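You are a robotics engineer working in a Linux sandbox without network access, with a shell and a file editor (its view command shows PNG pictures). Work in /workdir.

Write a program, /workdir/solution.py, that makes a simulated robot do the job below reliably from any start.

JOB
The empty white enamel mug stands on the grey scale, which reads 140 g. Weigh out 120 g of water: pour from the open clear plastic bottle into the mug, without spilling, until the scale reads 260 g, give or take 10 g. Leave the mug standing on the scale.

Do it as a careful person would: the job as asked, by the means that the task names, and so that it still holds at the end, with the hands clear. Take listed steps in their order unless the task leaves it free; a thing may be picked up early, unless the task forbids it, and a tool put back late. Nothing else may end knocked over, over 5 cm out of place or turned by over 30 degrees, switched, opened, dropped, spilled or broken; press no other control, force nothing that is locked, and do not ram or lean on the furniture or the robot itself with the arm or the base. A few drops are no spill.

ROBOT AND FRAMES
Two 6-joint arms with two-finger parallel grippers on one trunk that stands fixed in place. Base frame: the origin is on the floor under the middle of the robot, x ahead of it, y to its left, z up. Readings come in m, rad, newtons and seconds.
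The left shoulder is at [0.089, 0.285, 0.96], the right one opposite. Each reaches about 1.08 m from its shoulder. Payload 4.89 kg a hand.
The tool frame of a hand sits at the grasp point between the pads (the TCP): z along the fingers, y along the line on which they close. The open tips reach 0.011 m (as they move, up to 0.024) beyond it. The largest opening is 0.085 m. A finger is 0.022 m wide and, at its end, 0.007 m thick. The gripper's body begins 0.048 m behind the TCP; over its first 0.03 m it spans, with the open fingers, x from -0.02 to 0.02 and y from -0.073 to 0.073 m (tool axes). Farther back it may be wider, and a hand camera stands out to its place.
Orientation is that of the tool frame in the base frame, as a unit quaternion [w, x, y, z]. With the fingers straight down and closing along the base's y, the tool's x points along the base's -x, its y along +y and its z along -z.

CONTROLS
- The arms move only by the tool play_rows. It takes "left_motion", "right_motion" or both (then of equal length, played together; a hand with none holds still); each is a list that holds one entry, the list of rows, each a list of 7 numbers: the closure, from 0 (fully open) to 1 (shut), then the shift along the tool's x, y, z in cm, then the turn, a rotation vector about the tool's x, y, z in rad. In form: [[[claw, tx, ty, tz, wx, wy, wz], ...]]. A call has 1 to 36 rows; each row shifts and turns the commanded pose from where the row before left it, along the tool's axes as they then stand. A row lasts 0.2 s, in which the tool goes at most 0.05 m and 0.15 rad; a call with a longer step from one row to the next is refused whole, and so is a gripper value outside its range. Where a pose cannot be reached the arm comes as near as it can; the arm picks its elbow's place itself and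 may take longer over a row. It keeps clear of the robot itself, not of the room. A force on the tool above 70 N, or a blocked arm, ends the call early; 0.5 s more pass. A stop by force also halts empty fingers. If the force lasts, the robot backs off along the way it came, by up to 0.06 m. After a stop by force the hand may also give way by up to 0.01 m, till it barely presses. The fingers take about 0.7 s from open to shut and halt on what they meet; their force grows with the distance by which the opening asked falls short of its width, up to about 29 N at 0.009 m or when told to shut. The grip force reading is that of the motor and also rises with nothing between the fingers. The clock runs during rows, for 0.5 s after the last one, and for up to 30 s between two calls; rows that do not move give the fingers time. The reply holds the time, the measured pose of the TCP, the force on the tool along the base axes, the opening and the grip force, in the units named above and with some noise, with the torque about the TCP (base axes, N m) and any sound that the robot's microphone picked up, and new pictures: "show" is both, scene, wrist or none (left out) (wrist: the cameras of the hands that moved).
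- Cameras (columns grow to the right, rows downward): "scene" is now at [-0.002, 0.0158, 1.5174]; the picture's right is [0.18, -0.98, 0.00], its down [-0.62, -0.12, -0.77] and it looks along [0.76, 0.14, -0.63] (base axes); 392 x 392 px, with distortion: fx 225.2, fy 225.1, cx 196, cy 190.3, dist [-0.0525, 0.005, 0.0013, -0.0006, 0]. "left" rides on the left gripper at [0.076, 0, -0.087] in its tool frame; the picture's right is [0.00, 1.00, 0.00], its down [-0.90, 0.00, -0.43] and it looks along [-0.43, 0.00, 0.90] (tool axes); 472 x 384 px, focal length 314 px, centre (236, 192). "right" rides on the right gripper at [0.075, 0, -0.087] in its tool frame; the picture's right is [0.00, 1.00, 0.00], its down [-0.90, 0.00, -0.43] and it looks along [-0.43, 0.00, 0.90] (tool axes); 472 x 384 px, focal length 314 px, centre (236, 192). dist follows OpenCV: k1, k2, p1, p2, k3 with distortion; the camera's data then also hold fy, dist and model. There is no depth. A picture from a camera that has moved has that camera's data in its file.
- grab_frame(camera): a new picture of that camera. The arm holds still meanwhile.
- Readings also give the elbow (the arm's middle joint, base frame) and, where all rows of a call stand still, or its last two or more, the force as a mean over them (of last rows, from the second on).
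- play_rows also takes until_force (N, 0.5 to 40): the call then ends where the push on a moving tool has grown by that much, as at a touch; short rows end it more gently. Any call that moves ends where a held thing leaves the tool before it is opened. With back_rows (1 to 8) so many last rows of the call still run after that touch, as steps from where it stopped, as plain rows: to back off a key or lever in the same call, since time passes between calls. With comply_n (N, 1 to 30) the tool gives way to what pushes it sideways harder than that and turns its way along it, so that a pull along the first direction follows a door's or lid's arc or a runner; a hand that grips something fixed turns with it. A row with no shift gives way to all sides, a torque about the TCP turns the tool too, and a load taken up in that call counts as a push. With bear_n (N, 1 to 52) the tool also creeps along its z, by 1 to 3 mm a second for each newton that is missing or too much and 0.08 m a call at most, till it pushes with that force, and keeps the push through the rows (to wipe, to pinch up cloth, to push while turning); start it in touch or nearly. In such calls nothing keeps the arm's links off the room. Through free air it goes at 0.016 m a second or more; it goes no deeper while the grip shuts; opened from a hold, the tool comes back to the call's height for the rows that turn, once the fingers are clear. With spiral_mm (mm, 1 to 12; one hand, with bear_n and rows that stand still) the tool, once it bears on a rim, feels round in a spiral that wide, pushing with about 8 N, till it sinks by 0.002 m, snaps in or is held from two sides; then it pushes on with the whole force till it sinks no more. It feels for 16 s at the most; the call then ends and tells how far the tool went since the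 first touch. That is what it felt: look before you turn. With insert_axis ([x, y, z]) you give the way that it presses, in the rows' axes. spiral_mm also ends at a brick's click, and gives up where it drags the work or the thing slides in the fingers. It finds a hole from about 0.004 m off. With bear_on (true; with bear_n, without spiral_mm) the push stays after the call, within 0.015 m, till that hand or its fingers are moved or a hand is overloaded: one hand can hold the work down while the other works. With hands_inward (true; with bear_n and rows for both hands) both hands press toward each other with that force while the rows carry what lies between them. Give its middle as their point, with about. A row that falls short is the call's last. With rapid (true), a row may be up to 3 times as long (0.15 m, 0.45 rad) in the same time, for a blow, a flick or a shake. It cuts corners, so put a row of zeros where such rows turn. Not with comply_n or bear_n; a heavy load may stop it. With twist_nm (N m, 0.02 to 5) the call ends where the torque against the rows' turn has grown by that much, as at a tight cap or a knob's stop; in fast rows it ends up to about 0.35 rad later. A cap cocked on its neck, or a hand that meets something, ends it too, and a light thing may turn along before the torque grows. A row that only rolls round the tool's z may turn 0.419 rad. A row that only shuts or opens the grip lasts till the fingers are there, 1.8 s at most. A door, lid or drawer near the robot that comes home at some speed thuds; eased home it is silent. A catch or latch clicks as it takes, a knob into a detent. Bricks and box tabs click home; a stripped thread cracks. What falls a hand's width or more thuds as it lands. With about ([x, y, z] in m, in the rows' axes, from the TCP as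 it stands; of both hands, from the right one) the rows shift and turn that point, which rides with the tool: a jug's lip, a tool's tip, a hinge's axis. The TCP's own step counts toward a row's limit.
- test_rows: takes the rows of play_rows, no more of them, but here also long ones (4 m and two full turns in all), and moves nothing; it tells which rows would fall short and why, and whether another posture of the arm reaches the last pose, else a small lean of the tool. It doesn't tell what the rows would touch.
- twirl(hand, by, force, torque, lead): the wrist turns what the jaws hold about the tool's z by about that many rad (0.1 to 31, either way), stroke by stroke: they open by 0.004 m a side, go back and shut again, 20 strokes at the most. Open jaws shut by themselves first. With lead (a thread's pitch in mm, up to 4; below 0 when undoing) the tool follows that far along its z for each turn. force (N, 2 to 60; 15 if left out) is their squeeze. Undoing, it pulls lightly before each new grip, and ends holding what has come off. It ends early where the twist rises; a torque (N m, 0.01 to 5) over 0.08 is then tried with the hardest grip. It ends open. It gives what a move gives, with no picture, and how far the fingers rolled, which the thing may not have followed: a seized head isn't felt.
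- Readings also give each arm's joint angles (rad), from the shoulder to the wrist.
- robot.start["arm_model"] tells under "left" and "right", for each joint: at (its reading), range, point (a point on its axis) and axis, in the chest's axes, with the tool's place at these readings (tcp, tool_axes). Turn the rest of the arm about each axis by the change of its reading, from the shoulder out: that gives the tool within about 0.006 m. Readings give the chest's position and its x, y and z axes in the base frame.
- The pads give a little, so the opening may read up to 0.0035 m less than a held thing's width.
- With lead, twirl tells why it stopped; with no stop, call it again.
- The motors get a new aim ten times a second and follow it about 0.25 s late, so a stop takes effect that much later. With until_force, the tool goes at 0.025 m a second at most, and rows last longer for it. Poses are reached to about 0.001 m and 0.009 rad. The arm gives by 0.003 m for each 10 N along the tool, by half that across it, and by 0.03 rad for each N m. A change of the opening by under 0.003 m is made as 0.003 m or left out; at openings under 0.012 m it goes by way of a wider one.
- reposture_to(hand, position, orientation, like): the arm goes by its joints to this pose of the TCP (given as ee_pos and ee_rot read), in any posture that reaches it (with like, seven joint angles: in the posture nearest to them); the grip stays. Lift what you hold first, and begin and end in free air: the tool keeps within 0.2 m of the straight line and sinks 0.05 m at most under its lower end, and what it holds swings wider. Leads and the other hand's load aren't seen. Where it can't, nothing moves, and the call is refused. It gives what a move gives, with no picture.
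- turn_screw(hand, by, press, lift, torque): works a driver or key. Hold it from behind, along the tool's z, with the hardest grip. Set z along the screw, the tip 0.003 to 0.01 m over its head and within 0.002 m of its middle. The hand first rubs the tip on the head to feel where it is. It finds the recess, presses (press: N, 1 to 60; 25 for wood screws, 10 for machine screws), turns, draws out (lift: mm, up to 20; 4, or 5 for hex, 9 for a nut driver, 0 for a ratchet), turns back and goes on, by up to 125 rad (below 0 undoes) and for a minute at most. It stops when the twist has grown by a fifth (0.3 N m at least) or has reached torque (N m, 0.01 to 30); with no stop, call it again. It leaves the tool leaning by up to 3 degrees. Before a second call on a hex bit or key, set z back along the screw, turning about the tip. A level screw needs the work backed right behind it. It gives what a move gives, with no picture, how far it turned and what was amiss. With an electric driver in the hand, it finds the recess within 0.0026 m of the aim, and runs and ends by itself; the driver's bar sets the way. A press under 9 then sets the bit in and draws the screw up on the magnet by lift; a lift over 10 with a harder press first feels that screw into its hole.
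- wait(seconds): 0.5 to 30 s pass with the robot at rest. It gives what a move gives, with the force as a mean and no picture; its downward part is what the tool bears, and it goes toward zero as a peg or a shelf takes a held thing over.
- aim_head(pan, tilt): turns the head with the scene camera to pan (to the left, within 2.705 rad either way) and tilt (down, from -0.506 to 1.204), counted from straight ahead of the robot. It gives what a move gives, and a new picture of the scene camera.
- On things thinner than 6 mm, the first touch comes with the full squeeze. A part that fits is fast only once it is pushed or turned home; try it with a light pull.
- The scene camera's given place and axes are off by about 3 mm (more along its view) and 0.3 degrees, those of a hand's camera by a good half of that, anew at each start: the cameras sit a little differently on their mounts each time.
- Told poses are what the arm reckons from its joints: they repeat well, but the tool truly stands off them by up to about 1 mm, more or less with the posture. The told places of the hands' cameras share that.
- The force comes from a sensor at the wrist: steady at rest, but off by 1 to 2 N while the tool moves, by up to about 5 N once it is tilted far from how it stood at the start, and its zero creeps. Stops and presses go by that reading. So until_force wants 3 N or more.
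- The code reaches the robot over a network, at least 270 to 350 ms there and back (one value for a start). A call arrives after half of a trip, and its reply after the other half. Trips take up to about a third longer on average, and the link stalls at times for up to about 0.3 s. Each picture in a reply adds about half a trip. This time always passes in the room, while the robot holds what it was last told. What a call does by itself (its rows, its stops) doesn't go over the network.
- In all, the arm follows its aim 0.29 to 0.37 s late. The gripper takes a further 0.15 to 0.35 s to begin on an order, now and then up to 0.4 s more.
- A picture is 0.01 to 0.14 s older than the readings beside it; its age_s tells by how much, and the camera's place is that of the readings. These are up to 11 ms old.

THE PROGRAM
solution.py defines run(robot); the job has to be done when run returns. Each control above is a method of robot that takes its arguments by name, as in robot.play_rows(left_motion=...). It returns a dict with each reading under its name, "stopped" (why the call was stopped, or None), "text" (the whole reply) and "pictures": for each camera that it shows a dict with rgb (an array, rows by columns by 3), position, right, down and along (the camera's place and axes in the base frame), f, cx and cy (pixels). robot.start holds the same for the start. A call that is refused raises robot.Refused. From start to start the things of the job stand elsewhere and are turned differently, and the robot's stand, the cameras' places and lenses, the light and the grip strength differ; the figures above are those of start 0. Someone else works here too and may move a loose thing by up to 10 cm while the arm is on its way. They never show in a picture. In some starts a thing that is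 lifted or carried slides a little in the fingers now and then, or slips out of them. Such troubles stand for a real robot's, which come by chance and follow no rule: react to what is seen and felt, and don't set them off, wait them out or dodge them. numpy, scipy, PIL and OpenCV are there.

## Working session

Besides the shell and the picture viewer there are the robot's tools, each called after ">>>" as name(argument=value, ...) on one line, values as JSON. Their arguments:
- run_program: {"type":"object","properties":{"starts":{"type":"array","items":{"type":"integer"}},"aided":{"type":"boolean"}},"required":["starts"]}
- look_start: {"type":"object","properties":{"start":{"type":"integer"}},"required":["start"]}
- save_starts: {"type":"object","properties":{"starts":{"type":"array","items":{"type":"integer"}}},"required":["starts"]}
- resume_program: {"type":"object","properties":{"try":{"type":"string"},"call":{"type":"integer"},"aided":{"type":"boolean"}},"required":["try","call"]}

Start 0 reads:
clock: 0.0
left_ee_pos: [0.6664, 0.4119, 1.1022]
left_ee_rot: [0.0, 0.0, 1.0, 0.0]
left_contact_force: [0.0, 0.0, 0.0]
left_wrist_torque: [0.0, 0.0, 0.0]
left_opening: 0.0853
left_gripper_force: 0.0
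left_joint angles: [-0.209, 0.239, 0.0, 1.405, 1.644, 1.571, -0.209]
left_elbow: [0.16, 0.4341, 1.373]
right_ee_pos: [0.5551, -0.0778, 1.09]
right_ee_rot: [0.0, 0.001, 1.0, 0.001]
right_contact_force: [0.0, 0.0, 0.0]
right_wrist_torque: [0.0, 0.0, 0.0]
right_opening: 0.0853
right_gripper_force: 0.1
right_joint angles: [0.38, 0.229, 0.0, 1.449, 1.679, 1.569, 0.38]
right_elbow: [0.147, -0.3779, 1.374]
chest position: [-0.0, -0.0001, 0.9598]
chest axes: [[1.0, -0.0002, 0.0], [0.0002, 1.0, 0.0], [0.0, 0.0, 1.0]]
head pan, tilt: [0.187, 0.686]
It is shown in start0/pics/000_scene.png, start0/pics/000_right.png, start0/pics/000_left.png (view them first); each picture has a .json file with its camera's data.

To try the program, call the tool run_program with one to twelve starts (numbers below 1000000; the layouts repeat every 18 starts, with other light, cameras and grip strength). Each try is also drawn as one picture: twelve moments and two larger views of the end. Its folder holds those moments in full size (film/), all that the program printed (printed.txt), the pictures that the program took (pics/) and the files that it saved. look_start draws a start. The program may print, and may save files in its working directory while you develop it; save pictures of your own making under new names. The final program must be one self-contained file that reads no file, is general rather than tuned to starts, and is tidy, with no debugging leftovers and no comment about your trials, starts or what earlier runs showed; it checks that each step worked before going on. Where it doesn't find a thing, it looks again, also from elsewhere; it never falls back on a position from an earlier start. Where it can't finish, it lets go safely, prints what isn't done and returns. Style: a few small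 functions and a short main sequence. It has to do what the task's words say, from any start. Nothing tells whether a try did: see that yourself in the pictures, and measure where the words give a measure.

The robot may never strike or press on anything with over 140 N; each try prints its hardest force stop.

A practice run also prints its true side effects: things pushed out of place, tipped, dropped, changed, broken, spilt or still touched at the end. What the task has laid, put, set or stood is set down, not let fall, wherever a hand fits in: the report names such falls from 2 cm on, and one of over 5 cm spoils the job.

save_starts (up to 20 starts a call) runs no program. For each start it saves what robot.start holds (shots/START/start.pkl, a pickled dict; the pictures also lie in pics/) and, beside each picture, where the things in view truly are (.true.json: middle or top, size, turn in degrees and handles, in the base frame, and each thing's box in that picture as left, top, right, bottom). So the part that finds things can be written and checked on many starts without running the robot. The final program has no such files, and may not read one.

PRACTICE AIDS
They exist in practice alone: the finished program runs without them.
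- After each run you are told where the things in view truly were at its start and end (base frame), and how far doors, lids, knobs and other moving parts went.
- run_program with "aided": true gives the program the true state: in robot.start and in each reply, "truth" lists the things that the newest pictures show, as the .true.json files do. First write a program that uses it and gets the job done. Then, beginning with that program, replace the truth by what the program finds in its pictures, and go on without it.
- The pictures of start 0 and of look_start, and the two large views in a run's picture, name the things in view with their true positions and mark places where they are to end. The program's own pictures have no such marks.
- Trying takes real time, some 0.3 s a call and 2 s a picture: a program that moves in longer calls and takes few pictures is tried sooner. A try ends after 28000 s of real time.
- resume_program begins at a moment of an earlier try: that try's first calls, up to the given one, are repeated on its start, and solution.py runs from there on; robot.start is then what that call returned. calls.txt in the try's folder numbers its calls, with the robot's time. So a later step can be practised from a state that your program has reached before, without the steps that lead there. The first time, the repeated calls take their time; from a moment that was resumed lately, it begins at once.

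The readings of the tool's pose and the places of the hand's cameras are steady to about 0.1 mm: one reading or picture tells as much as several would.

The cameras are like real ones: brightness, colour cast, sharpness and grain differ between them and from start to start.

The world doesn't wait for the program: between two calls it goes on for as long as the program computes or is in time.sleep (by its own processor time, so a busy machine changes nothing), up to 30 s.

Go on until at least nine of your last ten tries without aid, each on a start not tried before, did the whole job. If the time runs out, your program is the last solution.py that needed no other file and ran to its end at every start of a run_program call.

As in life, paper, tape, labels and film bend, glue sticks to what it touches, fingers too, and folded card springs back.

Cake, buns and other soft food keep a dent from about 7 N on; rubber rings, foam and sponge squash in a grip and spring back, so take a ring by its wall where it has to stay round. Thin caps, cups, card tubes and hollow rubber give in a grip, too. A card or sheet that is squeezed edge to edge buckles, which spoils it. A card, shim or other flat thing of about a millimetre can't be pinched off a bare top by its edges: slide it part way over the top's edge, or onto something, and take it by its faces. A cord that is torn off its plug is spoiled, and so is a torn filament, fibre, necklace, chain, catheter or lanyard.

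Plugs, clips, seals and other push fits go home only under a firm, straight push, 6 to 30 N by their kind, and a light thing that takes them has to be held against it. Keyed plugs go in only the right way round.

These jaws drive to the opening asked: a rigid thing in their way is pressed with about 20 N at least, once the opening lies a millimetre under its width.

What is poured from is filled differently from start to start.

```bash
cd /workdir; ls -laR . | head -50; cat start0/pics/*.json
```

```text
.:
total 16
drwxr-xr-x  4 agent agent 4096 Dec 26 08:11 .
drwxr-xr-x 22 root  root  4096 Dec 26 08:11 ..
drwxr-xr-x  2 agent agent 4096 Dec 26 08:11 pics
drwxr-xr-x  3 agent agent 4096 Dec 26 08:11 start0

./pics:
total 8
drwxr-xr-x 2 agent agent 4096 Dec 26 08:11 .
drwxr-xr-x 4 agent agent 4096 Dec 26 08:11 ..

./start0:
total 12
drwxr-xr-x 3 agent agent 4096 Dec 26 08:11 .
drwxr-xr-x 4 agent agent 4096 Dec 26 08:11 ..
drwxr-xr-x 2 agent agent 4096 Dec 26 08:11 pics

./start0/pics:
total 700
drwxr-xr-x 2 agent agent   4096 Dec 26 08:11 .
drwxr-xr-x 3 agent agent   4096 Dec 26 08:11 ..
-rw-r--r-- 1 agent agent    194 Jan  1  1970 000_left.json
-rw-r--r-- 1 agent agent 223658 Jan  1  1970 000_left.png
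-rw-r--r-- 1 agent agent    196 Jan  1  1970 000_right.json
-rw-r--r-- 1 agent agent 256952 Jan  1  1970 000_right.png
-rw-r--r-- 1 agent agent    274 Jan  1  1970 000_scene.json
-rw-r--r-- 1 agent agent 212310 Jan  1  1970 000_scene.png
{"position": [0.5902, 0.4121, 1.1889], "right": [0.0016, 1.0, 0.0006], "down": [0.9019, -0.0017, 0.432], "along": [0.432, -0.0002, -0.9019], "f": 314.4, "cx": 236.0, "cy": 192.0, "age_s": 0.026}{"position": [0.4804, -0.0778, 1.1773], "right": [0.0026, 1.0, 0.0021], "down": [0.9016, -0.0033, 0.4325], "along": [0.4325, 0.0009, -0.9016], "f": 314.4, "cx": 236.0, "cy": 192.0, "age_s": 0.056}{"position": [-0.002, 0.0158, 1.5174], "right": [0.1847, -0.9828, 0.0], "down": [-0.6219, -0.1169, -0.7744], "along": [0.761, 0.143, -0.6327], "f": 225.2, "cx": 196.0, "cy": 190.3, "fy": 225.1, "dist": [-0.0525, 0.005, 0.0013, -0.0006, 0], "model": "radial", "age_s": 0.037}
```

View /workdir/start0/pics/000_scene.png

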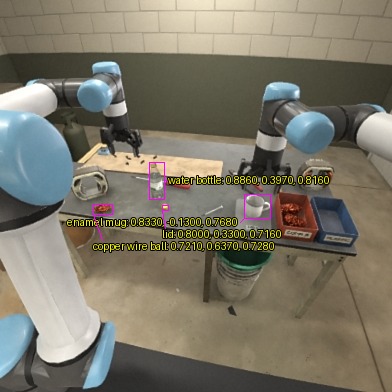

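View /workdir/start0/pics/000_right.png

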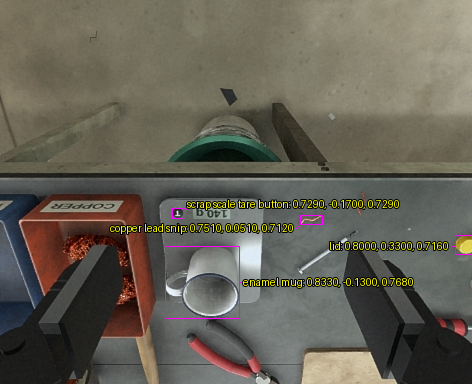

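View /workdir/start0/pics/000_left.png

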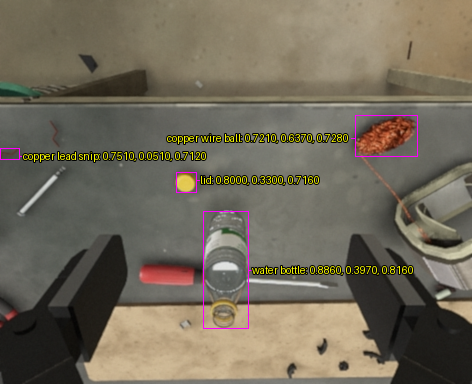

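>>> save_starts(starts=[0,1,2,3,4,5,6,7,8,9,10,11,12,13,14,15,16,17])

```text
shots/0: start.pkl, pics/000_scene.true.json, pics/000_right.true.json, pics/000_left.true.json
shots/1: start.pkl, pics/000_scene.true.json, pics/000_right.true.json, pics/000_left.true.json
shots/2: start.pkl, pics/000_scene.true.json, pics/000_right.true.json, pics/000_left.true.json
shots/3: start.pkl, pics/000_scene.true.json, pics/000_right.true.json, pics/000_left.true.json
shots/4: start.pkl, pics/000_scene.true.json, pics/000_right.true.json, pics/000_left.true.json
shots/5: start.pkl, pics/000_scene.true.json, pics/000_right.true.json, pics/000_left.true.json
shots/6: start.pkl, pics/000_scene.true.json, pics/000_right.true.json, pics/000_left.true.json
shots/7: start.pkl, pics/000_scene.true.json, pics/000_right.true.json, pics/000_left.true.json
shots/8: start.pkl, pics/000_scene.true.json, pics/000_right.true.json, pics/000_left.true.json
shots/9: start.pkl, pics/000_scene.true.json, pics/000_right.true.json, pics/000_left.true.json
shots/10: start.pkl, pics/000_scene.true.json, pics/000_right.true.json, pics/000_left.true.json
shots/11: start.pkl, pics/000_scene.true.json, pics/000_right.true.json, pics/000_left.true.json
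shots/12: start.pkl, pics/000_scene.true.json, pics/000_right.true.json, pics/000_left.true.json
shots/13: start.pkl, pics/000_scene.true.json, pics/000_right.true.json, pics/000_left.true.json
shots/14: start.pkl, pics/000_scene.true.json, pics/000_right.true.json, pics/000_left.true.json
shots/15: start.pkl, pics/000_scene.true.json, pics/000_right.true.json, pics/000_left.true.json
shots/16: start.pkl, pics/000_scene.true.json, pics/000_right.true.json, pics/000_left.true.json
shots/17: start.pkl, pics/000_scene.true.json, pics/000_right.true.json, pics/000_left.true.json
```

```bash
cd /workdir; nproc; free -g; python3 -V; python3 -c "import cv2, scipy, numpy; print(cv2.__version__, scipy.__version__, numpy.__version__)"; pip list 2>/dev/null | head -50
```

```text
2
               total        used        free      shared  buff/cache   available
Mem:               3           0           3           0           0           3
Swap:              0           0           0
Python 3.13.15
4.12.0 1.16.1 2.3.5
```

```bash
cd /workdir; ls shots/0/pics; cat shots/0/pics/*.true.json; echo; python3 -c "
import pickle
d=pickle.load(open('shots/0/start.pkl','rb'))
for k,v in d.items():
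    if k=='pictures':
        for c,p in v.items(): print(c,{a:(b if a!='rgb' else b.shape) for a,b in p.items()})
    else: print(k,':',v)
"
```

```text
000_left.json
000_left.png
000_left.true.json
000_right.json
000_right.png
000_right.true.json
000_scene.json
000_scene.png
000_scene.true.json
{"time_s": 0.0, "things": [{"name": "water bottle", "centre": [0.886, 0.397, 0.816], "size": [0.064, 0.064, 0.213], "yaw": -147.0, "tilt": 0, "foot_top_z": [0.71, 0.923], "box": [203, 211, 248, 328]}, {"name": "enamel mug", "centre": [0.833, -0.13, 0.768], "size": [0.118, 0.086, 0.08], "yaw": -90.0, "tilt": 0, "foot_top_z": [0.728, 0.808], "handles": [[0.833, -0.187, 0.779]]}, {"name": "scrap scale tare button", "centre": [0.729, -0.17, 0.729], "handles": [[0.729, -0.17, 0.731]], "moves": "slides", "axis": [0.0, 0.0, -1.0], "now": -0.0, "shut_open": [0.0, 0.002]}, {"name": "lid", "centre": [0.8, 0.33, 0.716], "size": [0.032, 0.032, 0.013], "yaw": -90.0, "tilt": 0, "foot_top_z": [0.71, 0.723], "box": [176, 172, 196, 192]}, {"name": "copper wire ball", "centre": [0.721, 0.637, 0.728], "size": [0.083, 0.043, 0.035], "yaw": -62.0, "tilt": 0, "foot_top_z": [0.71, 0.745], "box": [355, 115, 417, 156]}, {"name": "copper lead snip", "centre": [0.751, 0.051, 0.712], "size": [0.04, 0.015, 0.006], "yaw": -70.0, "tilt": 0, "foot_top_z": [0.709, 0.715], "box": [0, 148, 19, 159]}]}{"time_s": 0.0, "things": [{"name": "water bottle", "centre": [0.886, 0.397, 0.816], "size": [0.064, 0.064, 0.213], "yaw": -147.0, "tilt": 0, "foot_top_z": [0.71, 0.923]}, {"name": "enamel mug", "centre": [0.833, -0.13, 0.768], "size": [0.118, 0.086, 0.08], "yaw": -90.0, "tilt": 0, "foot_top_z": [0.728, 0.808], "handles": [[0.833, -0.187, 0.779]], "box": [165, 246, 239, 318]}, {"name": "scrap scale tare button", "centre":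 [0.729, -0.17, 0.729], "handles": [[0.729, -0.17, 0.731]], "moves": "slides", "axis": [0.0, 0.0, -1.0], "now": -0.0, "shut_open": [0.0, 0.002], "box": [172, 208, 183, 218]}, {"name": "lid", "centre": [0.8, 0.33, 0.716], "size": [0.032, 0.032, 0.013], "yaw": -90.0, "tilt": 0, "foot_top_z": [0.71, 0.723], "box": [455, 235, 472, 254]}, {"name": "copper wire ball", "centre": [0.721, 0.637, 0.728], "size": [0.083, 0.043, 0.035], "yaw": -62.0, "tilt": 0, "foot_top_z": [0.71, 0.745]}, {"name": "copper lead snip", "centre": [0.751, 0.051, 0.712], "size": [0.04, 0.015, 0.006], "yaw": -70.0, "tilt": 0, "foot_top_z": [0.709, 0.715], "box": [300, 215, 322, 224]}]}{"time_s": 0.0, "things": [{"name": "water bottle", "centre": [0.886, 0.397, 0.816], "size": [0.064, 0.064, 0.213], "yaw": -147.0, "tilt": 0, "foot_top_z": [0.71, 0.923], "box": [149, 162, 164, 199]}, {"name": "enamel mug", "centre": [0.833, -0.13, 0.768], "size": [0.118, 0.086, 0.08], "yaw": -90.0, "tilt": 0, "foot_top_z": [0.728, 0.808], "handles": [[0.833, -0.187, 0.779]], "box": [244, 194, 270, 218]}, {"name": "scrap scale tare button", "centre": [0.729, -0.17, 0.729], "handles": [[0.729, -0.17, 0.731]], "moves": "slides", "axis": [0.0, 0.0, -1.0], "now": -0.0, "shut_open": [0.0, 0.002]}, {"name": "lid", "centre": [0.8, 0.33, 0.716], "size": [0.032, 0.032, 0.013], "yaw": -90.0, "tilt": 0, "foot_top_z": [0.71, 0.723], "box": [162, 205, 168, 210]}, {"name": "copper wire ball", "centre": [0.721, 0.637, 0.728], "size": [0.083, 0.043, 0.035], "yaw": -62.0, "tilt": 0, "foot_top_z": [0.71, 0.745], "box": [93, 204, 112, 214]}, {"name": "copper lead snip", "centre": [0.751, 0.051, 0.712], "size": [0.04, 0.015, 0.006], "yaw": -70.0, "tilt": 0, "foot_top_z": [0.709, 0.715]}]}
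stopped : None
text : clock: 0.0
left_ee_pos: [0.6664, 0.4119, 1.1022]
left_ee_rot: [0.0, 0.0, 1.0, 0.0]
left_contact_force: [0.0, 0.0, 0.0]
left_wrist_torque: [0.0, 0.0, 0.0]
left_opening: 0.0853
left_gripper_force: 0.0
left_joint angles: [-0.209, 0.239, 0.0, 1.405, 1.644, 1.571, -0.209]
left_elbow: [0.16, 0.4341, 1.373]
right_ee_pos: [0.5551, -0.0778, 1.09]
right_ee_rot: [0.0, 0.001, 1.0, 0.001]
right_contact_force: [0.0, 0.0, 0.0]
right_wrist_torque: [0.0, 0.0, 0.0]
right_opening: 0.0853
right_gripper_force: 0.1
right_joint angles: [0.38, 0.229, 0.0, 1.449, 1.679, 1.569, 0.38]
right_elbow: [0.147, -0.3779, 1.374]
chest position: [-0.0, -0.0001, 0.9598]
chest axes: [[1.0, -0.0002, 0.0], [0.0002, 1.0, 0.0], [0.0, 0.0, 1.0]]
head pan, tilt: [0.187, 0.686]
clock : 0.0
left_ee_pos : [0.6664, 0.4119, 1.1022]
left_ee_rot : [0.0, 0.0, 1.0, 0.0]
left_contact_force : [0.0, 0.0, 0.0]
left_wrist_torque : [0.0, 0.0, 0.0]
left_opening : 0.0853
left_gripper_force : 0.0
left_joint angles : [-0.209, 0.239, 0.0, 1.405, 1.644, 1.571, -0.209]
left_elbow : [0.16, 0.4341, 1.373]
right_ee_pos : [0.5551, -0.0778, 1.09]
right_ee_rot : [0.0, 0.001, 1.0, 0.001]
right_contact_force : [0.0, 0.0, 0.0]
right_wrist_torque : [0.0, 0.0, 0.0]
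right_opening : 0.0853
right_gripper_force : 0.1
right_joint angles : [0.38, 0.229, 0.0, 1.449, 1.679, 1.569, 0.38]
right_elbow : [0.147, -0.3779, 1.374]
chest position : [-0.0, -0.0001, 0.9598]
chest axes : [[1.0, -0.0002, 0.0], [0.0002, 1.0, 0.0], [0.0, 0.0, 1.0]]
head pan, tilt : [0.187, 0.686]
scene {'position': array([-0.002 ,  0.0158,  1.5174]), 'right': array([ 0.1847, -0.9828,  0.    ]), 'down': array([-0.6219, -0.1169, -0.7744]), 'along': array([ 0.761 ,  0.143 , -0.6327]), 'f': 225.2, 'cx': 196.0, 'cy': 190.3, 'fy': 225.1, 'dist': array([-0.0525,  0.005 ,  0.0013, -0.0006,  0.    ]), 'model': 'radial', 'age_s': 0.037, 'rgb': (392, 392, 3)}
right {'position': array([ 0.4804, -0.0778,  1.1773]), 'right': array([0.0026, 1.    , 0.0021]), 'down': array([ 0.9016, -0.0033,  0.4325]), 'along': array([ 4.325e-01,  9.000e-04, -9.016e-01]), 'f': 314.4, 'cx': 236.0, 'cy': 192.0, 'age_s': 0.056, 'rgb': (384, 472, 3)}
left {'position': array([0.5902, 0.4121, 1.1889]), 'right': array([1.6e-03, 1.0e+00, 6.0e-04]), 'down': array([ 0.9019, -0.0017,  0.432 ]), 'along': array([ 4.320e-01, -2.000e-04, -9.019e-01]), 'f': 314.4, 'cx': 236.0, 'cy': 192.0, 'age_s': 0.026, 'rgb': (384, 472, 3)}
arm_model : {'left': {'at': [-0.20979, 0.23841, 0.0, 1.40551, 1.64393, 1.57045, -0.20961], 'range': [[-2.96706, 2.96706], [-1.65806, 1.95477], [0.0, 0.0], [0.03491, 2.86234], [-1.15192, 4.76475], [-2.96706, 2.96706], [-3.05433, 3.05433]], 'point': [[0.06, 0.42, 0.0], [0.0887, 0.285, 0.0], [0.0887, 0.285, 0.0], [0.1597, 0.4341, 0.413], [0.542, 0.5155, 0.3843], [0.5685, 0.3912, 0.3843], [0.6663, 0.412, 0.2843]], 'axis': [[0.0, 0.0, -1.0], [-0.2082, 0.9781, 0.0], [0.0, 0.0, 0.0], [-0.2082, 0.9781, 0.0], [0.2082, -0.9781, 0.0], [0.9781, 0.2082, -0.0002], [0.0001, 0.0003, 1.0]], 'slides': [False, False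, False, False, False, False, False], 'tcp': [0.6663, 0.412, 0.1422], 'tool_axes': [[-1.0, -0.0002, 0.0001], [-0.0002, 1.0, -0.0003], [-0.0001, -0.0003, -1.0]]}, 'right': {'at': [0.37996, 0.22951, 0.0, 1.44845, 1.67901, 1.56975, 0.38101], 'range': [[-2.96706, 2.96706], [-1.65806, 1.95477], [0.0, 0.0], [0.03491, 2.86234], [-1.15192, 4.76475], [-2.96706, 2.96706], [-3.05433, 3.05433]], 'point': [[0.06, -0.42, 0.0], [0.0088, -0.2918, 0.0], [0.0088, -0.2918, 0.0], [0.1472, -0.3776, 0.4139], [0.5091, -0.2331, 0.3719], [0.462, -0.1152, 0.3719], [0.555, -0.0779, 0.272]], 'axis': [[0.0, 0.0, 1.0], [-0.3709, 0.9287, 0.0], [0.0, 0.0, 0.0], [-0.3709, 0.9287, 0.0], [0.3709, -0.9287, 0.0], [-0.9287, -0.3709, -0.0011], [0.0006, 0.0014, -1.0]], 'slides': [False, False, False, False, False, False, False], 'tcp': [0.5551, -0.0777, 0.13], 'tool_axes': [[-1.0, 0.001, -0.0006], [0.001, 1.0, 0.0014], [0.0006, 0.0014, -1.0]]}}
```

```bash
cd /workdir; cat > summ.py <<'E'
import json,pickle,sys,numpy as np
for s in map(int,sys.argv[1:]):
    d=pickle.load(open(f'shots/{s}/start.pkl','rb'))
    t=json.load(open(f'shots/{s}/pics/000_scene.true.json'))['things']
    print('==',s,'L',d['left_ee_pos'],'R',d['right_ee_pos'],'head',d['head pan, tilt'],'chest',d['chest position'])
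    for x in t:
        print('    ',x['name'],x['centre'],x.get('size'),x.get('yaw'),x.get('foot_top_z'),x.get('handles'))
E
python3 summ.py $(seq 0 17)
cat > mont.py <<'E'
import sys,cv2,numpy as np
def mont(files,out,cols=3,scale=1):
    ims=[cv2.imread(f) if isinstance(f,str) else f for f in files]
    h=max(i.shape[0] for i in ims);w=max(i.shape[1] for i in ims)
    rows=(len(ims)+cols-1)//cols
    M=np.zeros((rows*h,cols*w,3),np.uint8)
    for k,i in enumerate(ims):
        M[k//cols*h:k//cols*h+i.shape[0],k%cols*w:k%cols*w+i.shape[1]]=i
    if scale!=1: M=cv2.resize(M,None,fx=scale,fy=scale,interpolation=cv2.INTER_CUBIC)
    cv2.imwrite(out,M)
if __name__=='__main__':
    mont(sys.argv[4:],sys.argv[1],int(sys.argv[2]),float(sys.argv[3]))
E
mkdir -p v
python3 mont.py v/a.png 3 1 $(for s in 1 2 3 4; do echo shots/$s/pics/000_scene.png shots/$s/pics/000_right.png shots/$s/pics/000_left.png; done)
```

```text
== 0 L [0.6664, 0.4119, 1.1022] R [0.5551, -0.0778, 1.09] head [0.187, 0.686] chest [-0.0, -0.0001, 0.9598]
     water bottle [0.886, 0.397, 0.816] [0.064, 0.064, 0.213] -147.0 [0.71, 0.923] None
     enamel mug [0.833, -0.13, 0.768] [0.118, 0.086, 0.08] -90.0 [0.728, 0.808] [[0.833, -0.187, 0.779]]
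     scrap scale tare button [0.729, -0.17, 0.729] None None None [[0.729, -0.17, 0.731]]
     lid [0.8, 0.33, 0.716] [0.032, 0.032, 0.013] -90.0 [0.71, 0.723] None
     copper wire ball [0.721, 0.637, 0.728] [0.083, 0.043, 0.035] -62.0 [0.71, 0.745] None
     copper lead snip [0.751, 0.051, 0.712] [0.04, 0.015, 0.006] -70.0 [0.709, 0.715] NoneTraceback (most recent call last):
  File "/workdir/summ.py", line 5, in <module>
    print('==',s,'L',d['left_ee_pos'],'R',d['right_ee_pos'],'head',d['head pan, tilt'],'chest',d['chest position'])
                                                                   ~^^^^^^^^^^^^^^^^^^
KeyError: 'head pan, tilt'
```

View /workdir/v/a.png

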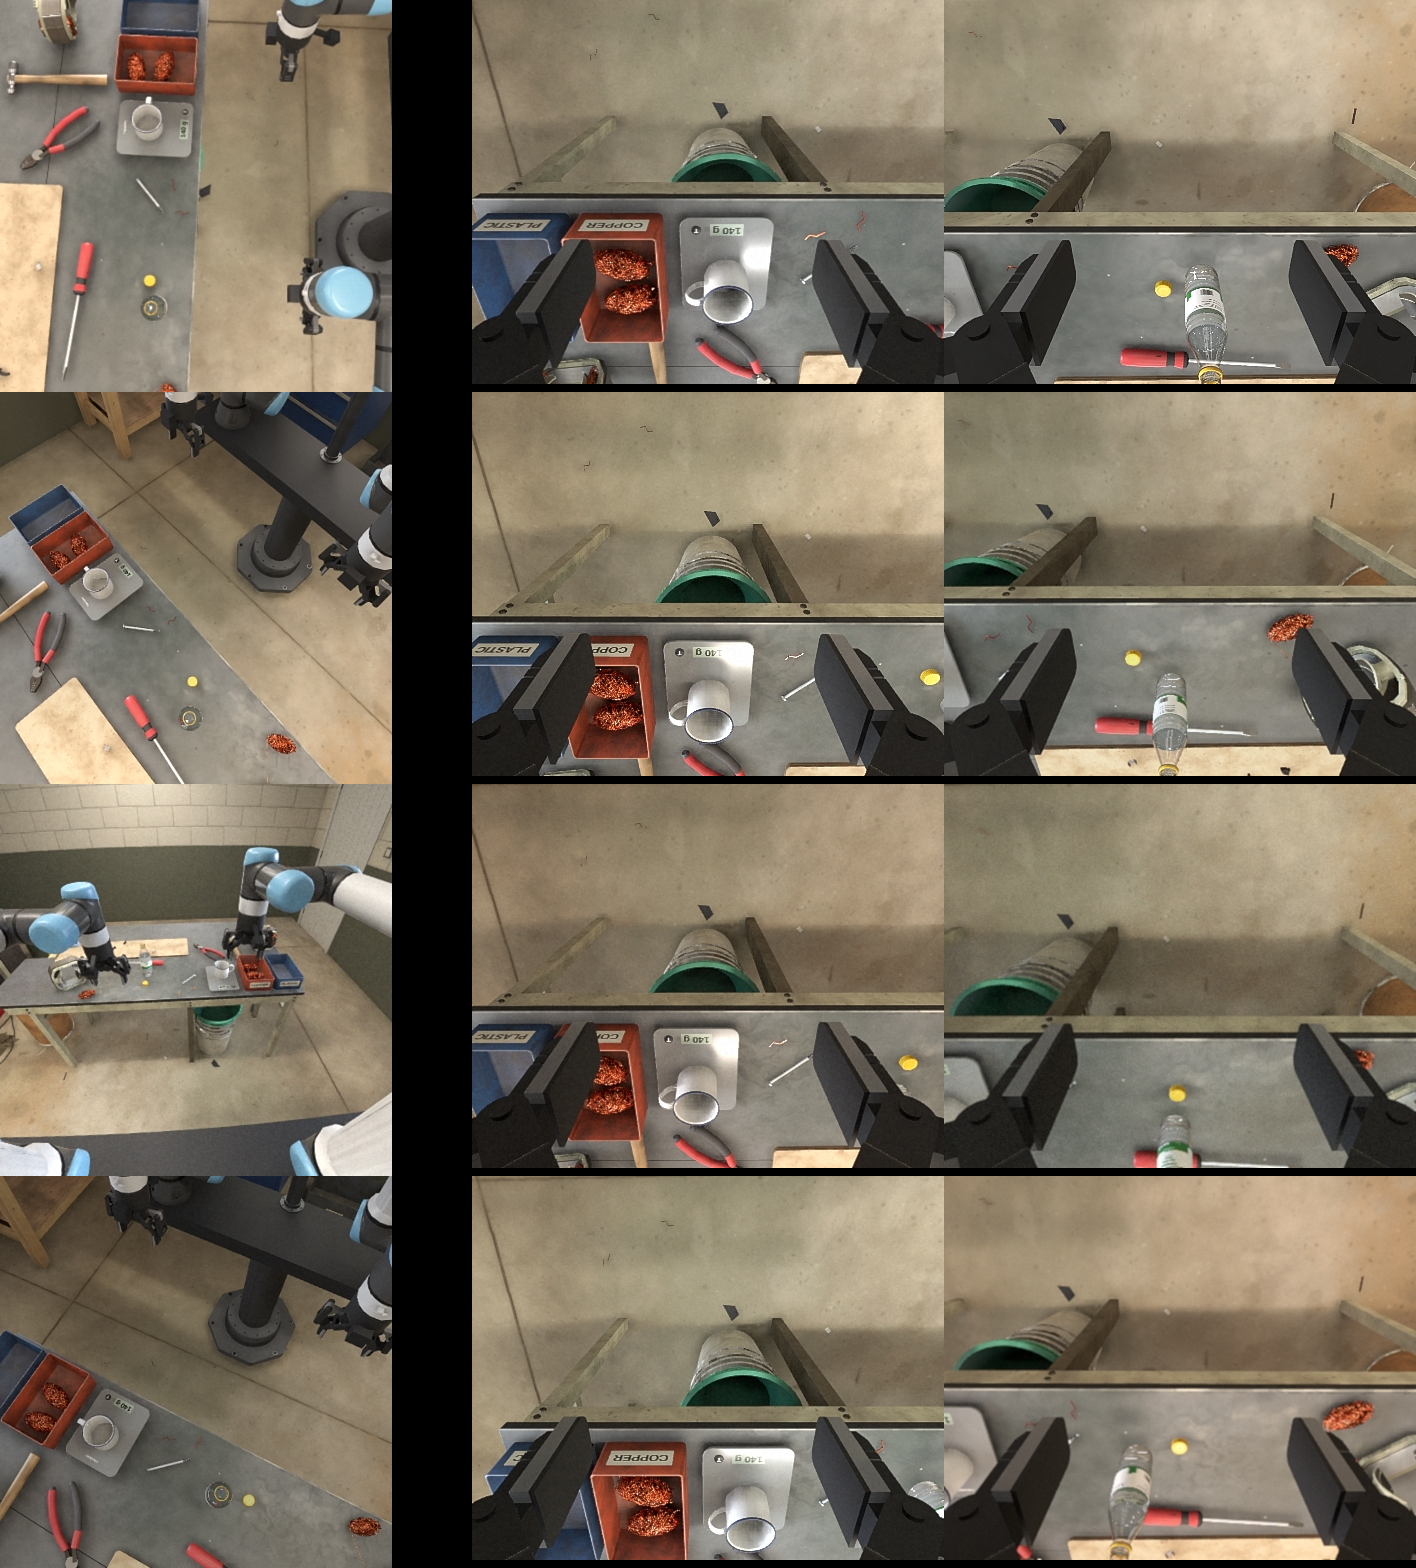

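```bash
cd /workdir; sed -i "s/d\['head pan, tilt'\]/d.get('head pan, tilt')/" summ.py; python3 summ.py $(seq 0 17) | grep -v -e copper; python3 - <<'E'
import pickle
for s in range(18):
    d=pickle.load(open(f'/workdir/shots/{s}/start.pkl','rb'))
    print(s,[ (c,p['rgb'].shape,p['f'],p['position'].round(3).tolist(),p.get('model')) for c,p in d['pictures'].items()], d['left_ee_rot'], d['right_ee_rot'])
E
```

```text
== 0 L [0.6664, 0.4119, 1.1022] R [0.5551, -0.0778, 1.09] head [0.187, 0.686] chest [-0.0, -0.0001, 0.9598]
     water bottle [0.886, 0.397, 0.816] [0.064, 0.064, 0.213] -147.0 [0.71, 0.923] None
     enamel mug [0.833, -0.13, 0.768] [0.118, 0.086, 0.08] -90.0 [0.728, 0.808] [[0.833, -0.187, 0.779]]
     scrap scale tare button [0.729, -0.17, 0.729] None None None [[0.729, -0.17, 0.731]]
     lid [0.8, 0.33, 0.716] [0.032, 0.032, 0.013] -90.0 [0.71, 0.723] None
== 1 L [0.4955, 0.2627, 1.0957] R [0.5493, -0.2511, 1.1211] head None chest [0.0, -0.0, 0.9601]
     water bottle [0.825, 0.303, 0.816] [0.064, 0.064, 0.213] 145.0 [0.71, 0.923] None
     enamel mug [0.883, -0.23, 0.768] [0.118, 0.086, 0.08] -90.0 [0.728, 0.808] [[0.883, -0.287, 0.779]]
== 2 L [0.5611, 0.3776, 1.1449] R [0.5344, -0.1695, 1.1177] head None chest [0.0001, 0.0001, 0.9601]
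     water bottle [0.974, 0.357, 0.816] [0.064, 0.064, 0.213] 177.0 [0.71, 0.923] None
     enamel mug [0.933, -0.18, 0.768] [0.118, 0.086, 0.08] -90.0 [0.728, 0.808] [[0.933, -0.237, 0.779]]
== 3 L [0.5075, 0.2381, 1.0813] R [0.5257, -0.1936, 1.1463] head [-0.066, 0.689] chest [0.0, 0.0002, 0.9601]
     water bottle [0.994, 0.225, 0.816] [0.064, 0.064, 0.213] -70.0 [0.71, 0.923] None
     enamel mug [0.933, -0.23, 0.768] [0.118, 0.086, 0.08] -90.0 [0.728, 0.808] [[0.933, -0.287, 0.779]]
== 4 L [0.5738, 0.2782, 1.1193] R [0.5052, -0.2431, 1.0915] head None chest [0.0, -0.0001, 0.96]
     water bottle [0.931, 0.195, 0.816] [0.064, 0.064, 0.213] 86.0 [0.71, 0.923] None
     enamel mug [0.933, -0.18, 0.768] [0.118, 0.086, 0.08] -90.0 [0.728, 0.808] [[0.933, -0.237, 0.779]]
== 5 L [0.5653, 0.3164, 1.0643] R [0.5302, -0.1831, 1.0901] head None chest [0.0001, 0.0, 0.96]
     water bottle [0.832, 0.253, 0.816] [0.064, 0.064, 0.213] 87.0 [0.71, 0.923] None
     enamel mug [0.833, -0.13, 0.768] [0.118, 0.086, 0.08] -90.0 [0.728, 0.808] [[0.833, -0.187, 0.779]]
     scrap scale tare button [0.729, -0.17, 0.729] None None None [[0.729, -0.17, 0.731]]
     lid [0.8, 0.33, 0.716] [0.032, 0.032, 0.013] -90.0 [0.71, 0.723] None
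== 6 L [0.5067, 0.2384, 1.1232] R [0.5063, -0.2409, 1.1063] head None chest [-0.0, 0.0, 0.96]
     water bottle [0.929, 0.205, 0.816] [0.064, 0.064, 0.213] 110.0 [0.71, 0.923] None
     enamel mug [0.883, -0.23, 0.768] [0.118, 0.086, 0.08] -90.0 [0.728, 0.808] [[0.883, -0.287, 0.779]]
== 7 L [0.6211, 0.2446, 1.0775] R [0.5866, -0.219, 1.1127] head None chest [0.0, -0.0001, 0.9599]
     water bottle [0.957, 0.241, 0.816] [0.064, 0.064, 0.213] 9.0 [0.71, 0.923] None
     enamel mug [0.883, -0.18, 0.768] [0.118, 0.086, 0.08] -90.0 [0.728, 0.808] [[0.883, -0.237, 0.779]]
     lid [0.85, 0.28, 0.716] [0.032, 0.032, 0.013] -90.0 [0.71, 0.723] None
     scrap scale tare button [0.779, -0.22, 0.729] None None None [[0.779, -0.22, 0.731]]
== 8 L [0.6801, 0.2486, 1.0525] R [0.6215, -0.1876, 1.0574] head None chest [0.0001, 0.0, 0.96]
     water bottle [0.857, 0.182, 0.816] [0.064, 0.064, 0.213] 116.0 [0.71, 0.923] None
     enamel mug [0.933, -0.18, 0.768] [0.118, 0.086, 0.08] -90.0 [0.728, 0.808] [[0.933, -0.237, 0.779]]
     scrap scale tare button [0.829, -0.22, 0.729] None None None [[0.829, -0.22, 0.731]]
     lid [0.9, 0.28, 0.716] [0.032, 0.032, 0.013] -90.0 [0.71, 0.723] None
     scrap scale [0.915, -0.165, 0.719] [0.17, 0.22, 0.018] -90.0 [0.71, 0.728] None
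== 9 L [0.5672, 0.2326, 1.1165] R [0.5849, -0.2675, 1.0693] head [0.129, 0.824] chest [0.0001, -0.0001, 0.96]
     water bottle [0.766, 0.273, 0.816] [0.064, 0.064, 0.213] -75.0 [0.71, 0.923] None
     enamel mug [0.883, -0.23, 0.768] [0.118, 0.086, 0.08] -90.0 [0.728, 0.808] [[0.883, -0.287, 0.779]]
     scrap scale tare button [0.779, -0.27, 0.729] None None None [[0.779, -0.27, 0.731]]
     scrap scale [0.865, -0.215, 0.719] [0.17, 0.22, 0.018] -90.0 [0.71, 0.728] None
== 10 L [0.5453, 0.2887, 1.1293] R [0.5943, -0.2534, 1.0995] head None chest [0.0001, -0.0001, 0.9599]
     water bottle [0.793, 0.151, 0.816] [0.064, 0.064, 0.213] 35.0 [0.71, 0.923] None
     enamel mug [0.883, -0.18, 0.768] [0.118, 0.086, 0.08] -90.0 [0.728, 0.808] [[0.883, -0.237, 0.779]]
     scrap scale tare button [0.779, -0.22, 0.729] None None None [[0.779, -0.22, 0.731]]
== 11 L [0.4884, 0.2759, 1.0809] R [0.6326, -0.297, 1.1009] head [-0.072, 0.724] chest [0.0001, -0.0001, 0.9601]
     water bottle [0.876, 0.322, 0.816] [0.064, 0.064, 0.213] -154.0 [0.71, 0.923] None
     enamel mug [0.933, -0.23, 0.768] [0.118, 0.086, 0.08] -90.0 [0.728, 0.808] [[0.933, -0.287, 0.779]]
     scrap scale tare button [0.829, -0.27, 0.729] None None None [[0.829, -0.27, 0.731]]
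== 12 L [0.5405, 0.1474, 1.0421] R [0.6149, -0.3996, 1.0675] head [0.105, 0.768] chest [-0.0, -0.0002, 0.9599]
     water bottle [1.008, 0.052, 0.816] [0.064, 0.064, 0.213] -137.0 [0.71, 0.923] None
     enamel mug [0.883, -0.23, 0.768] [0.118, 0.086, 0.08] -90.0 [0.728, 0.808] [[0.883, -0.287, 0.779]]
     scrap scale tare button [0.779, -0.27, 0.729] None None None [[0.779, -0.27, 0.731]]
== 13 L [0.6405, 0.3095, 1.0551] R [0.6212, -0.2517, 1.1354] head None chest [0.0001, 0.0001, 0.96]
     water bottle [0.978, 0.121, 0.816] [0.064, 0.064, 0.213] 53.0 [0.71, 0.923] None
     enamel mug [0.883, -0.18, 0.768] [0.118, 0.086, 0.08] -90.0 [0.728, 0.808] [[0.883, -0.237, 0.779]]
     lid [0.85, 0.28, 0.716] [0.032, 0.032, 0.013] -90.0 [0.71, 0.723] None
     scrap scale tare button [0.779, -0.22, 0.729] None None None [[0.779, -0.22, 0.731]]
== 14 L [0.5396, 0.1521, 1.0838] R [0.5748, -0.334, 1.0796] head None chest [-0.0001, 0.0001, 0.9601]
     water bottle [1.002, 0.045, 0.816] [0.064, 0.064, 0.213] 106.0 [0.71, 0.923] None
     enamel mug [0.833, -0.23, 0.768] [0.118, 0.086, 0.08] -90.0 [0.728, 0.808] [[0.833, -0.287, 0.779]]
     scrap scale tare button [0.729, -0.27, 0.729] None None None [[0.729, -0.27, 0.731]]
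     scrap scale [0.815, -0.215, 0.719] [0.17, 0.22, 0.018] -90.0 [0.71, 0.728] None
== 15 L [0.5053, 0.2423, 1.1002] R [0.5248, -0.1963, 1.0784] head None chest [-0.0, -0.0002, 0.9599]
     water bottle [0.881, 0.297, 0.816] [0.064, 0.064, 0.213] 5.0 [0.71, 0.923] None
     enamel mug [0.883, -0.23, 0.768] [0.118, 0.086, 0.08] -90.0 [0.728, 0.808] [[0.883, -0.287, 0.779]]
     scrap scale tare button [0.779, -0.27, 0.729] None None None [[0.779, -0.27, 0.731]]
== 16 L [0.5354, 0.1659, 1.1112] R [0.5455, -0.2704, 1.0411] head [-0.063, 0.459] chest [-0.0001, -0.0001, 0.9599]
     water bottle [0.912, 0.113, 0.816] [0.064, 0.064, 0.213] -167.0 [0.71, 0.923] None
     enamel mug [0.883, -0.23, 0.768] [0.118, 0.086, 0.08] -90.0 [0.728, 0.808] [[0.883, -0.287, 0.779]]
     scrap scale tare button [0.779, -0.27, 0.729] None None None [[0.779, -0.27, 0.731]]
== 17 L [0.6479, 0.1778, 1.0572] R [0.5054, -0.2419, 1.078] head [-0.223, 0.681] chest [-0.0002, -0.0001, 0.9599]
     water bottle [1.018, 0.07, 0.816] [0.064, 0.064, 0.213] -147.0 [0.71, 0.923] None
     enamel mug [0.883, -0.23, 0.768] [0.118, 0.086, 0.08] -90.0 [0.728, 0.808] [[0.883, -0.287, 0.779]]
     lid [0.85, 0.23, 0.716] [0.032, 0.032, 0.013] -90.0 [0.71, 0.723] None
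     scrap scale tare button [0.779, -0.27, 0.729] None None None [[0.779, -0.27, 0.731]]
0 [('scene', (392, 392, 3), 225.2, [-0.002, 0.016, 1.517], 'radial'), ('right', (384, 472, 3), 314.4, [0.48, -0.078, 1.177], None), ('left', (384, 472, 3), 314.4, [0.59, 0.412, 1.189], None)] [0.0, 0.0, 1.0, 0.0] [0.0, 0.001, 1.0, 0.001]
1 [('scene', (392, 392, 3), 506.1, [0.717, 0.298, 2.148], 'radial'), ('right', (384, 472, 3), 314.4, [0.474, -0.252, 1.208], None), ('left', (384, 472, 3), 314.4, [0.421, 0.263, 1.183], None)] [0.0, 0.0, 1.0, 0.0] [0.001, -0.004, 1.0, -0.001]
2 [('scene', (392, 392, 3), 316.6, [0.956, 0.366, 1.752], 'radial'), ('right', (384, 472, 3), 314.4, [0.459, -0.169, 1.205], None), ('left', (384, 472, 3), 314.4, [0.486, 0.378, 1.232], None)] [0.0, 0.0, 1.0, 0.0] [0.0, 0.0, 1.0, 0.0]
3 [('scene', (392, 392, 3), 207.6, [-0.001, -0.006, 1.517], 'radial'), ('right', (384, 472, 3), 314.4, [0.451, -0.194, 1.234], None), ('left', (384, 472, 3), 314.4, [0.432, 0.238, 1.168], None)] [0.0, 0.0, 1.0, 0.0] [-0.002, 0.0, 1.0, 0.001]
4 [('scene', (392, 392, 3), 352.9, [0.983, 0.156, 1.747], 'radial'), ('right', (384, 472, 3), 314.4, [0.43, -0.244, 1.179], None), ('left', (384, 472, 3), 314.4, [0.498, 0.279, 1.206], None)] [0.001, 0.0, 1.0, -0.001] [0.0, 0.0, 1.0, 0.0]
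5 [('scene', (392, 392, 3), 408.1, [0.776, 0.26, 1.729], 'radial'), ('right', (384, 472, 3), 314.4, [0.454, -0.182, 1.177], None), ('left', (384, 472, 3), 314.4, [0.49, 0.316, 1.151], None)] [0.0, 0.0, 1.0, 0.0] [0.0, 0.0, 1.0, 0.0]
6 [('scene', (392, 392, 3), 360.9, [0.907, 0.137, 1.764], 'radial'), ('right', (384, 472, 3), 314.4, [0.431, -0.24, 1.194], None), ('left', (384, 472, 3), 314.4, [0.431, 0.238, 1.21], None)] [0.0, 0.0, 1.0, -0.001] [0.0, 0.0, 1.0, 0.0]
7 [('scene', (392, 392, 3), 362.8, [0.9, 0.288, 1.706], 'radial'), ('right', (384, 472, 3), 314.4, [0.512, -0.22, 1.2], None), ('left', (384, 472, 3), 314.4, [0.546, 0.245, 1.165], None)] [0.0, 0.0, 1.0, 0.0] [-0.001, 0.0, 1.0, 0.0]
8 [('scene', (392, 392, 3), 466.3, [0.862, 0.221, 1.723], 'radial'), ('right', (384, 472, 3), 314.4, [0.546, -0.187, 1.144], None), ('left', (384, 472, 3), 314.4, [0.605, 0.248, 1.14], None)] [0.0, 0.0, 1.0, 0.0] [0.001, 0.0, 1.0, -0.001]
9 [('scene', (392, 392, 3), 199.3, [-0.007, 0.01, 1.506], 'radial'), ('right', (384, 472, 3), 314.4, [0.51, -0.268, 1.157], None), ('left', (384, 472, 3), 314.4, [0.492, 0.233, 1.204], None)] [0.0, 0.001, 1.0, 0.001] [0.0, 0.0, 1.0, 0.0]
10 [('scene', (392, 392, 3), 365.1, [0.838, 0.078, 1.775], 'radial'), ('right', (384, 472, 3), 314.4, [0.519, -0.254, 1.187], None), ('left', (384, 472, 3), 314.4, [0.469, 0.289, 1.216], None)] [0.0, 0.0, 1.0, 0.0] [-0.001, 0.001, 1.0, 0.0]
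11 [('scene', (392, 392, 3), 187.8, [-0.002, -0.006, 1.514], 'radial'), ('right', (384, 472, 3), 314.4, [0.557, -0.298, 1.188], None), ('left', (384, 472, 3), 314.4, [0.413, 0.276, 1.168], None)] [0.001, 0.002, 1.0, 0.001] [0.001, 0.001, 1.0, 0.002]
12 [('scene', (392, 392, 3), 195.4, [-0.004, 0.009, 1.51], 'radial'), ('right', (384, 472, 3), 314.4, [0.54, -0.4, 1.155], None), ('left', (384, 472, 3), 314.4, [0.466, 0.148, 1.129], None)] [0.0, 0.0, 1.0, -0.001] [0.0, 0.0, 1.0, -0.001]
13 [('scene', (392, 392, 3), 395.9, [0.962, 0.124, 1.782], 'radial'), ('right', (384, 472, 3), 314.4, [0.546, -0.251, 1.223], None), ('left', (384, 472, 3), 314.4, [0.566, 0.31, 1.142], None)] [0.0, 0.001, 1.0, -0.001] [0.0, 0.001, 1.0, 0.0]
14 [('scene', (392, 392, 3), 404.7, [1.059, 0.023, 1.729], 'radial'), ('right', (384, 472, 3), 314.4, [0.5, -0.334, 1.167], None), ('left', (384, 472, 3), 314.4, [0.464, 0.152, 1.171], None)] [0.0, 0.0, 1.0, 0.0] [0.0, 0.001, 1.0, 0.0]
15 [('scene', (392, 392, 3), 380.8, [0.822, 0.308, 1.763], 'radial'), ('right', (384, 472, 3), 314.4, [0.449, -0.196, 1.166], None), ('left', (384, 472, 3), 314.4, [0.43, 0.242, 1.187], None)] [0.0, 0.001, 1.0, 0.0] [0.0, 0.0, 1.0, 0.001]
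16 [('scene', (392, 392, 3), 186.7, [0.006, -0.006, 1.538], 'radial'), ('right', (384, 472, 3), 314.4, [0.471, -0.27, 1.128], None), ('left', (384, 472, 3), 314.4, [0.46, 0.166, 1.198], None)] [0.001, 0.0, 1.0, 0.0] [0.0, 0.0, 1.0, 0.0]
17 [('scene', (392, 392, 3), 199.1, [-0.002, -0.019, 1.518], 'radial'), ('right', (384, 472, 3), 314.4, [0.431, -0.242, 1.165], None), ('left', (384, 472, 3), 314.4, [0.573, 0.178, 1.144], None)] [0.0, 0.0, 1.0, 0.0] [0.0, 0.0, 1.0, 0.0]
```

```bash
cd /workdir; python3 mont.py v/a.png 3 1 $(for s in 5 6 7 8; do echo shots/$s/pics/000_scene.png shots/$s/pics/000_right.png shots/$s/pics/000_left.png; done);python3 mont.py v/b.png 4 1 $(for s in 9 10 11 12 13 14 15 16; do echo shots/$s/pics/000_right.png shots/$s/pics/000_left.png; done)
```

```text
(no output)
```

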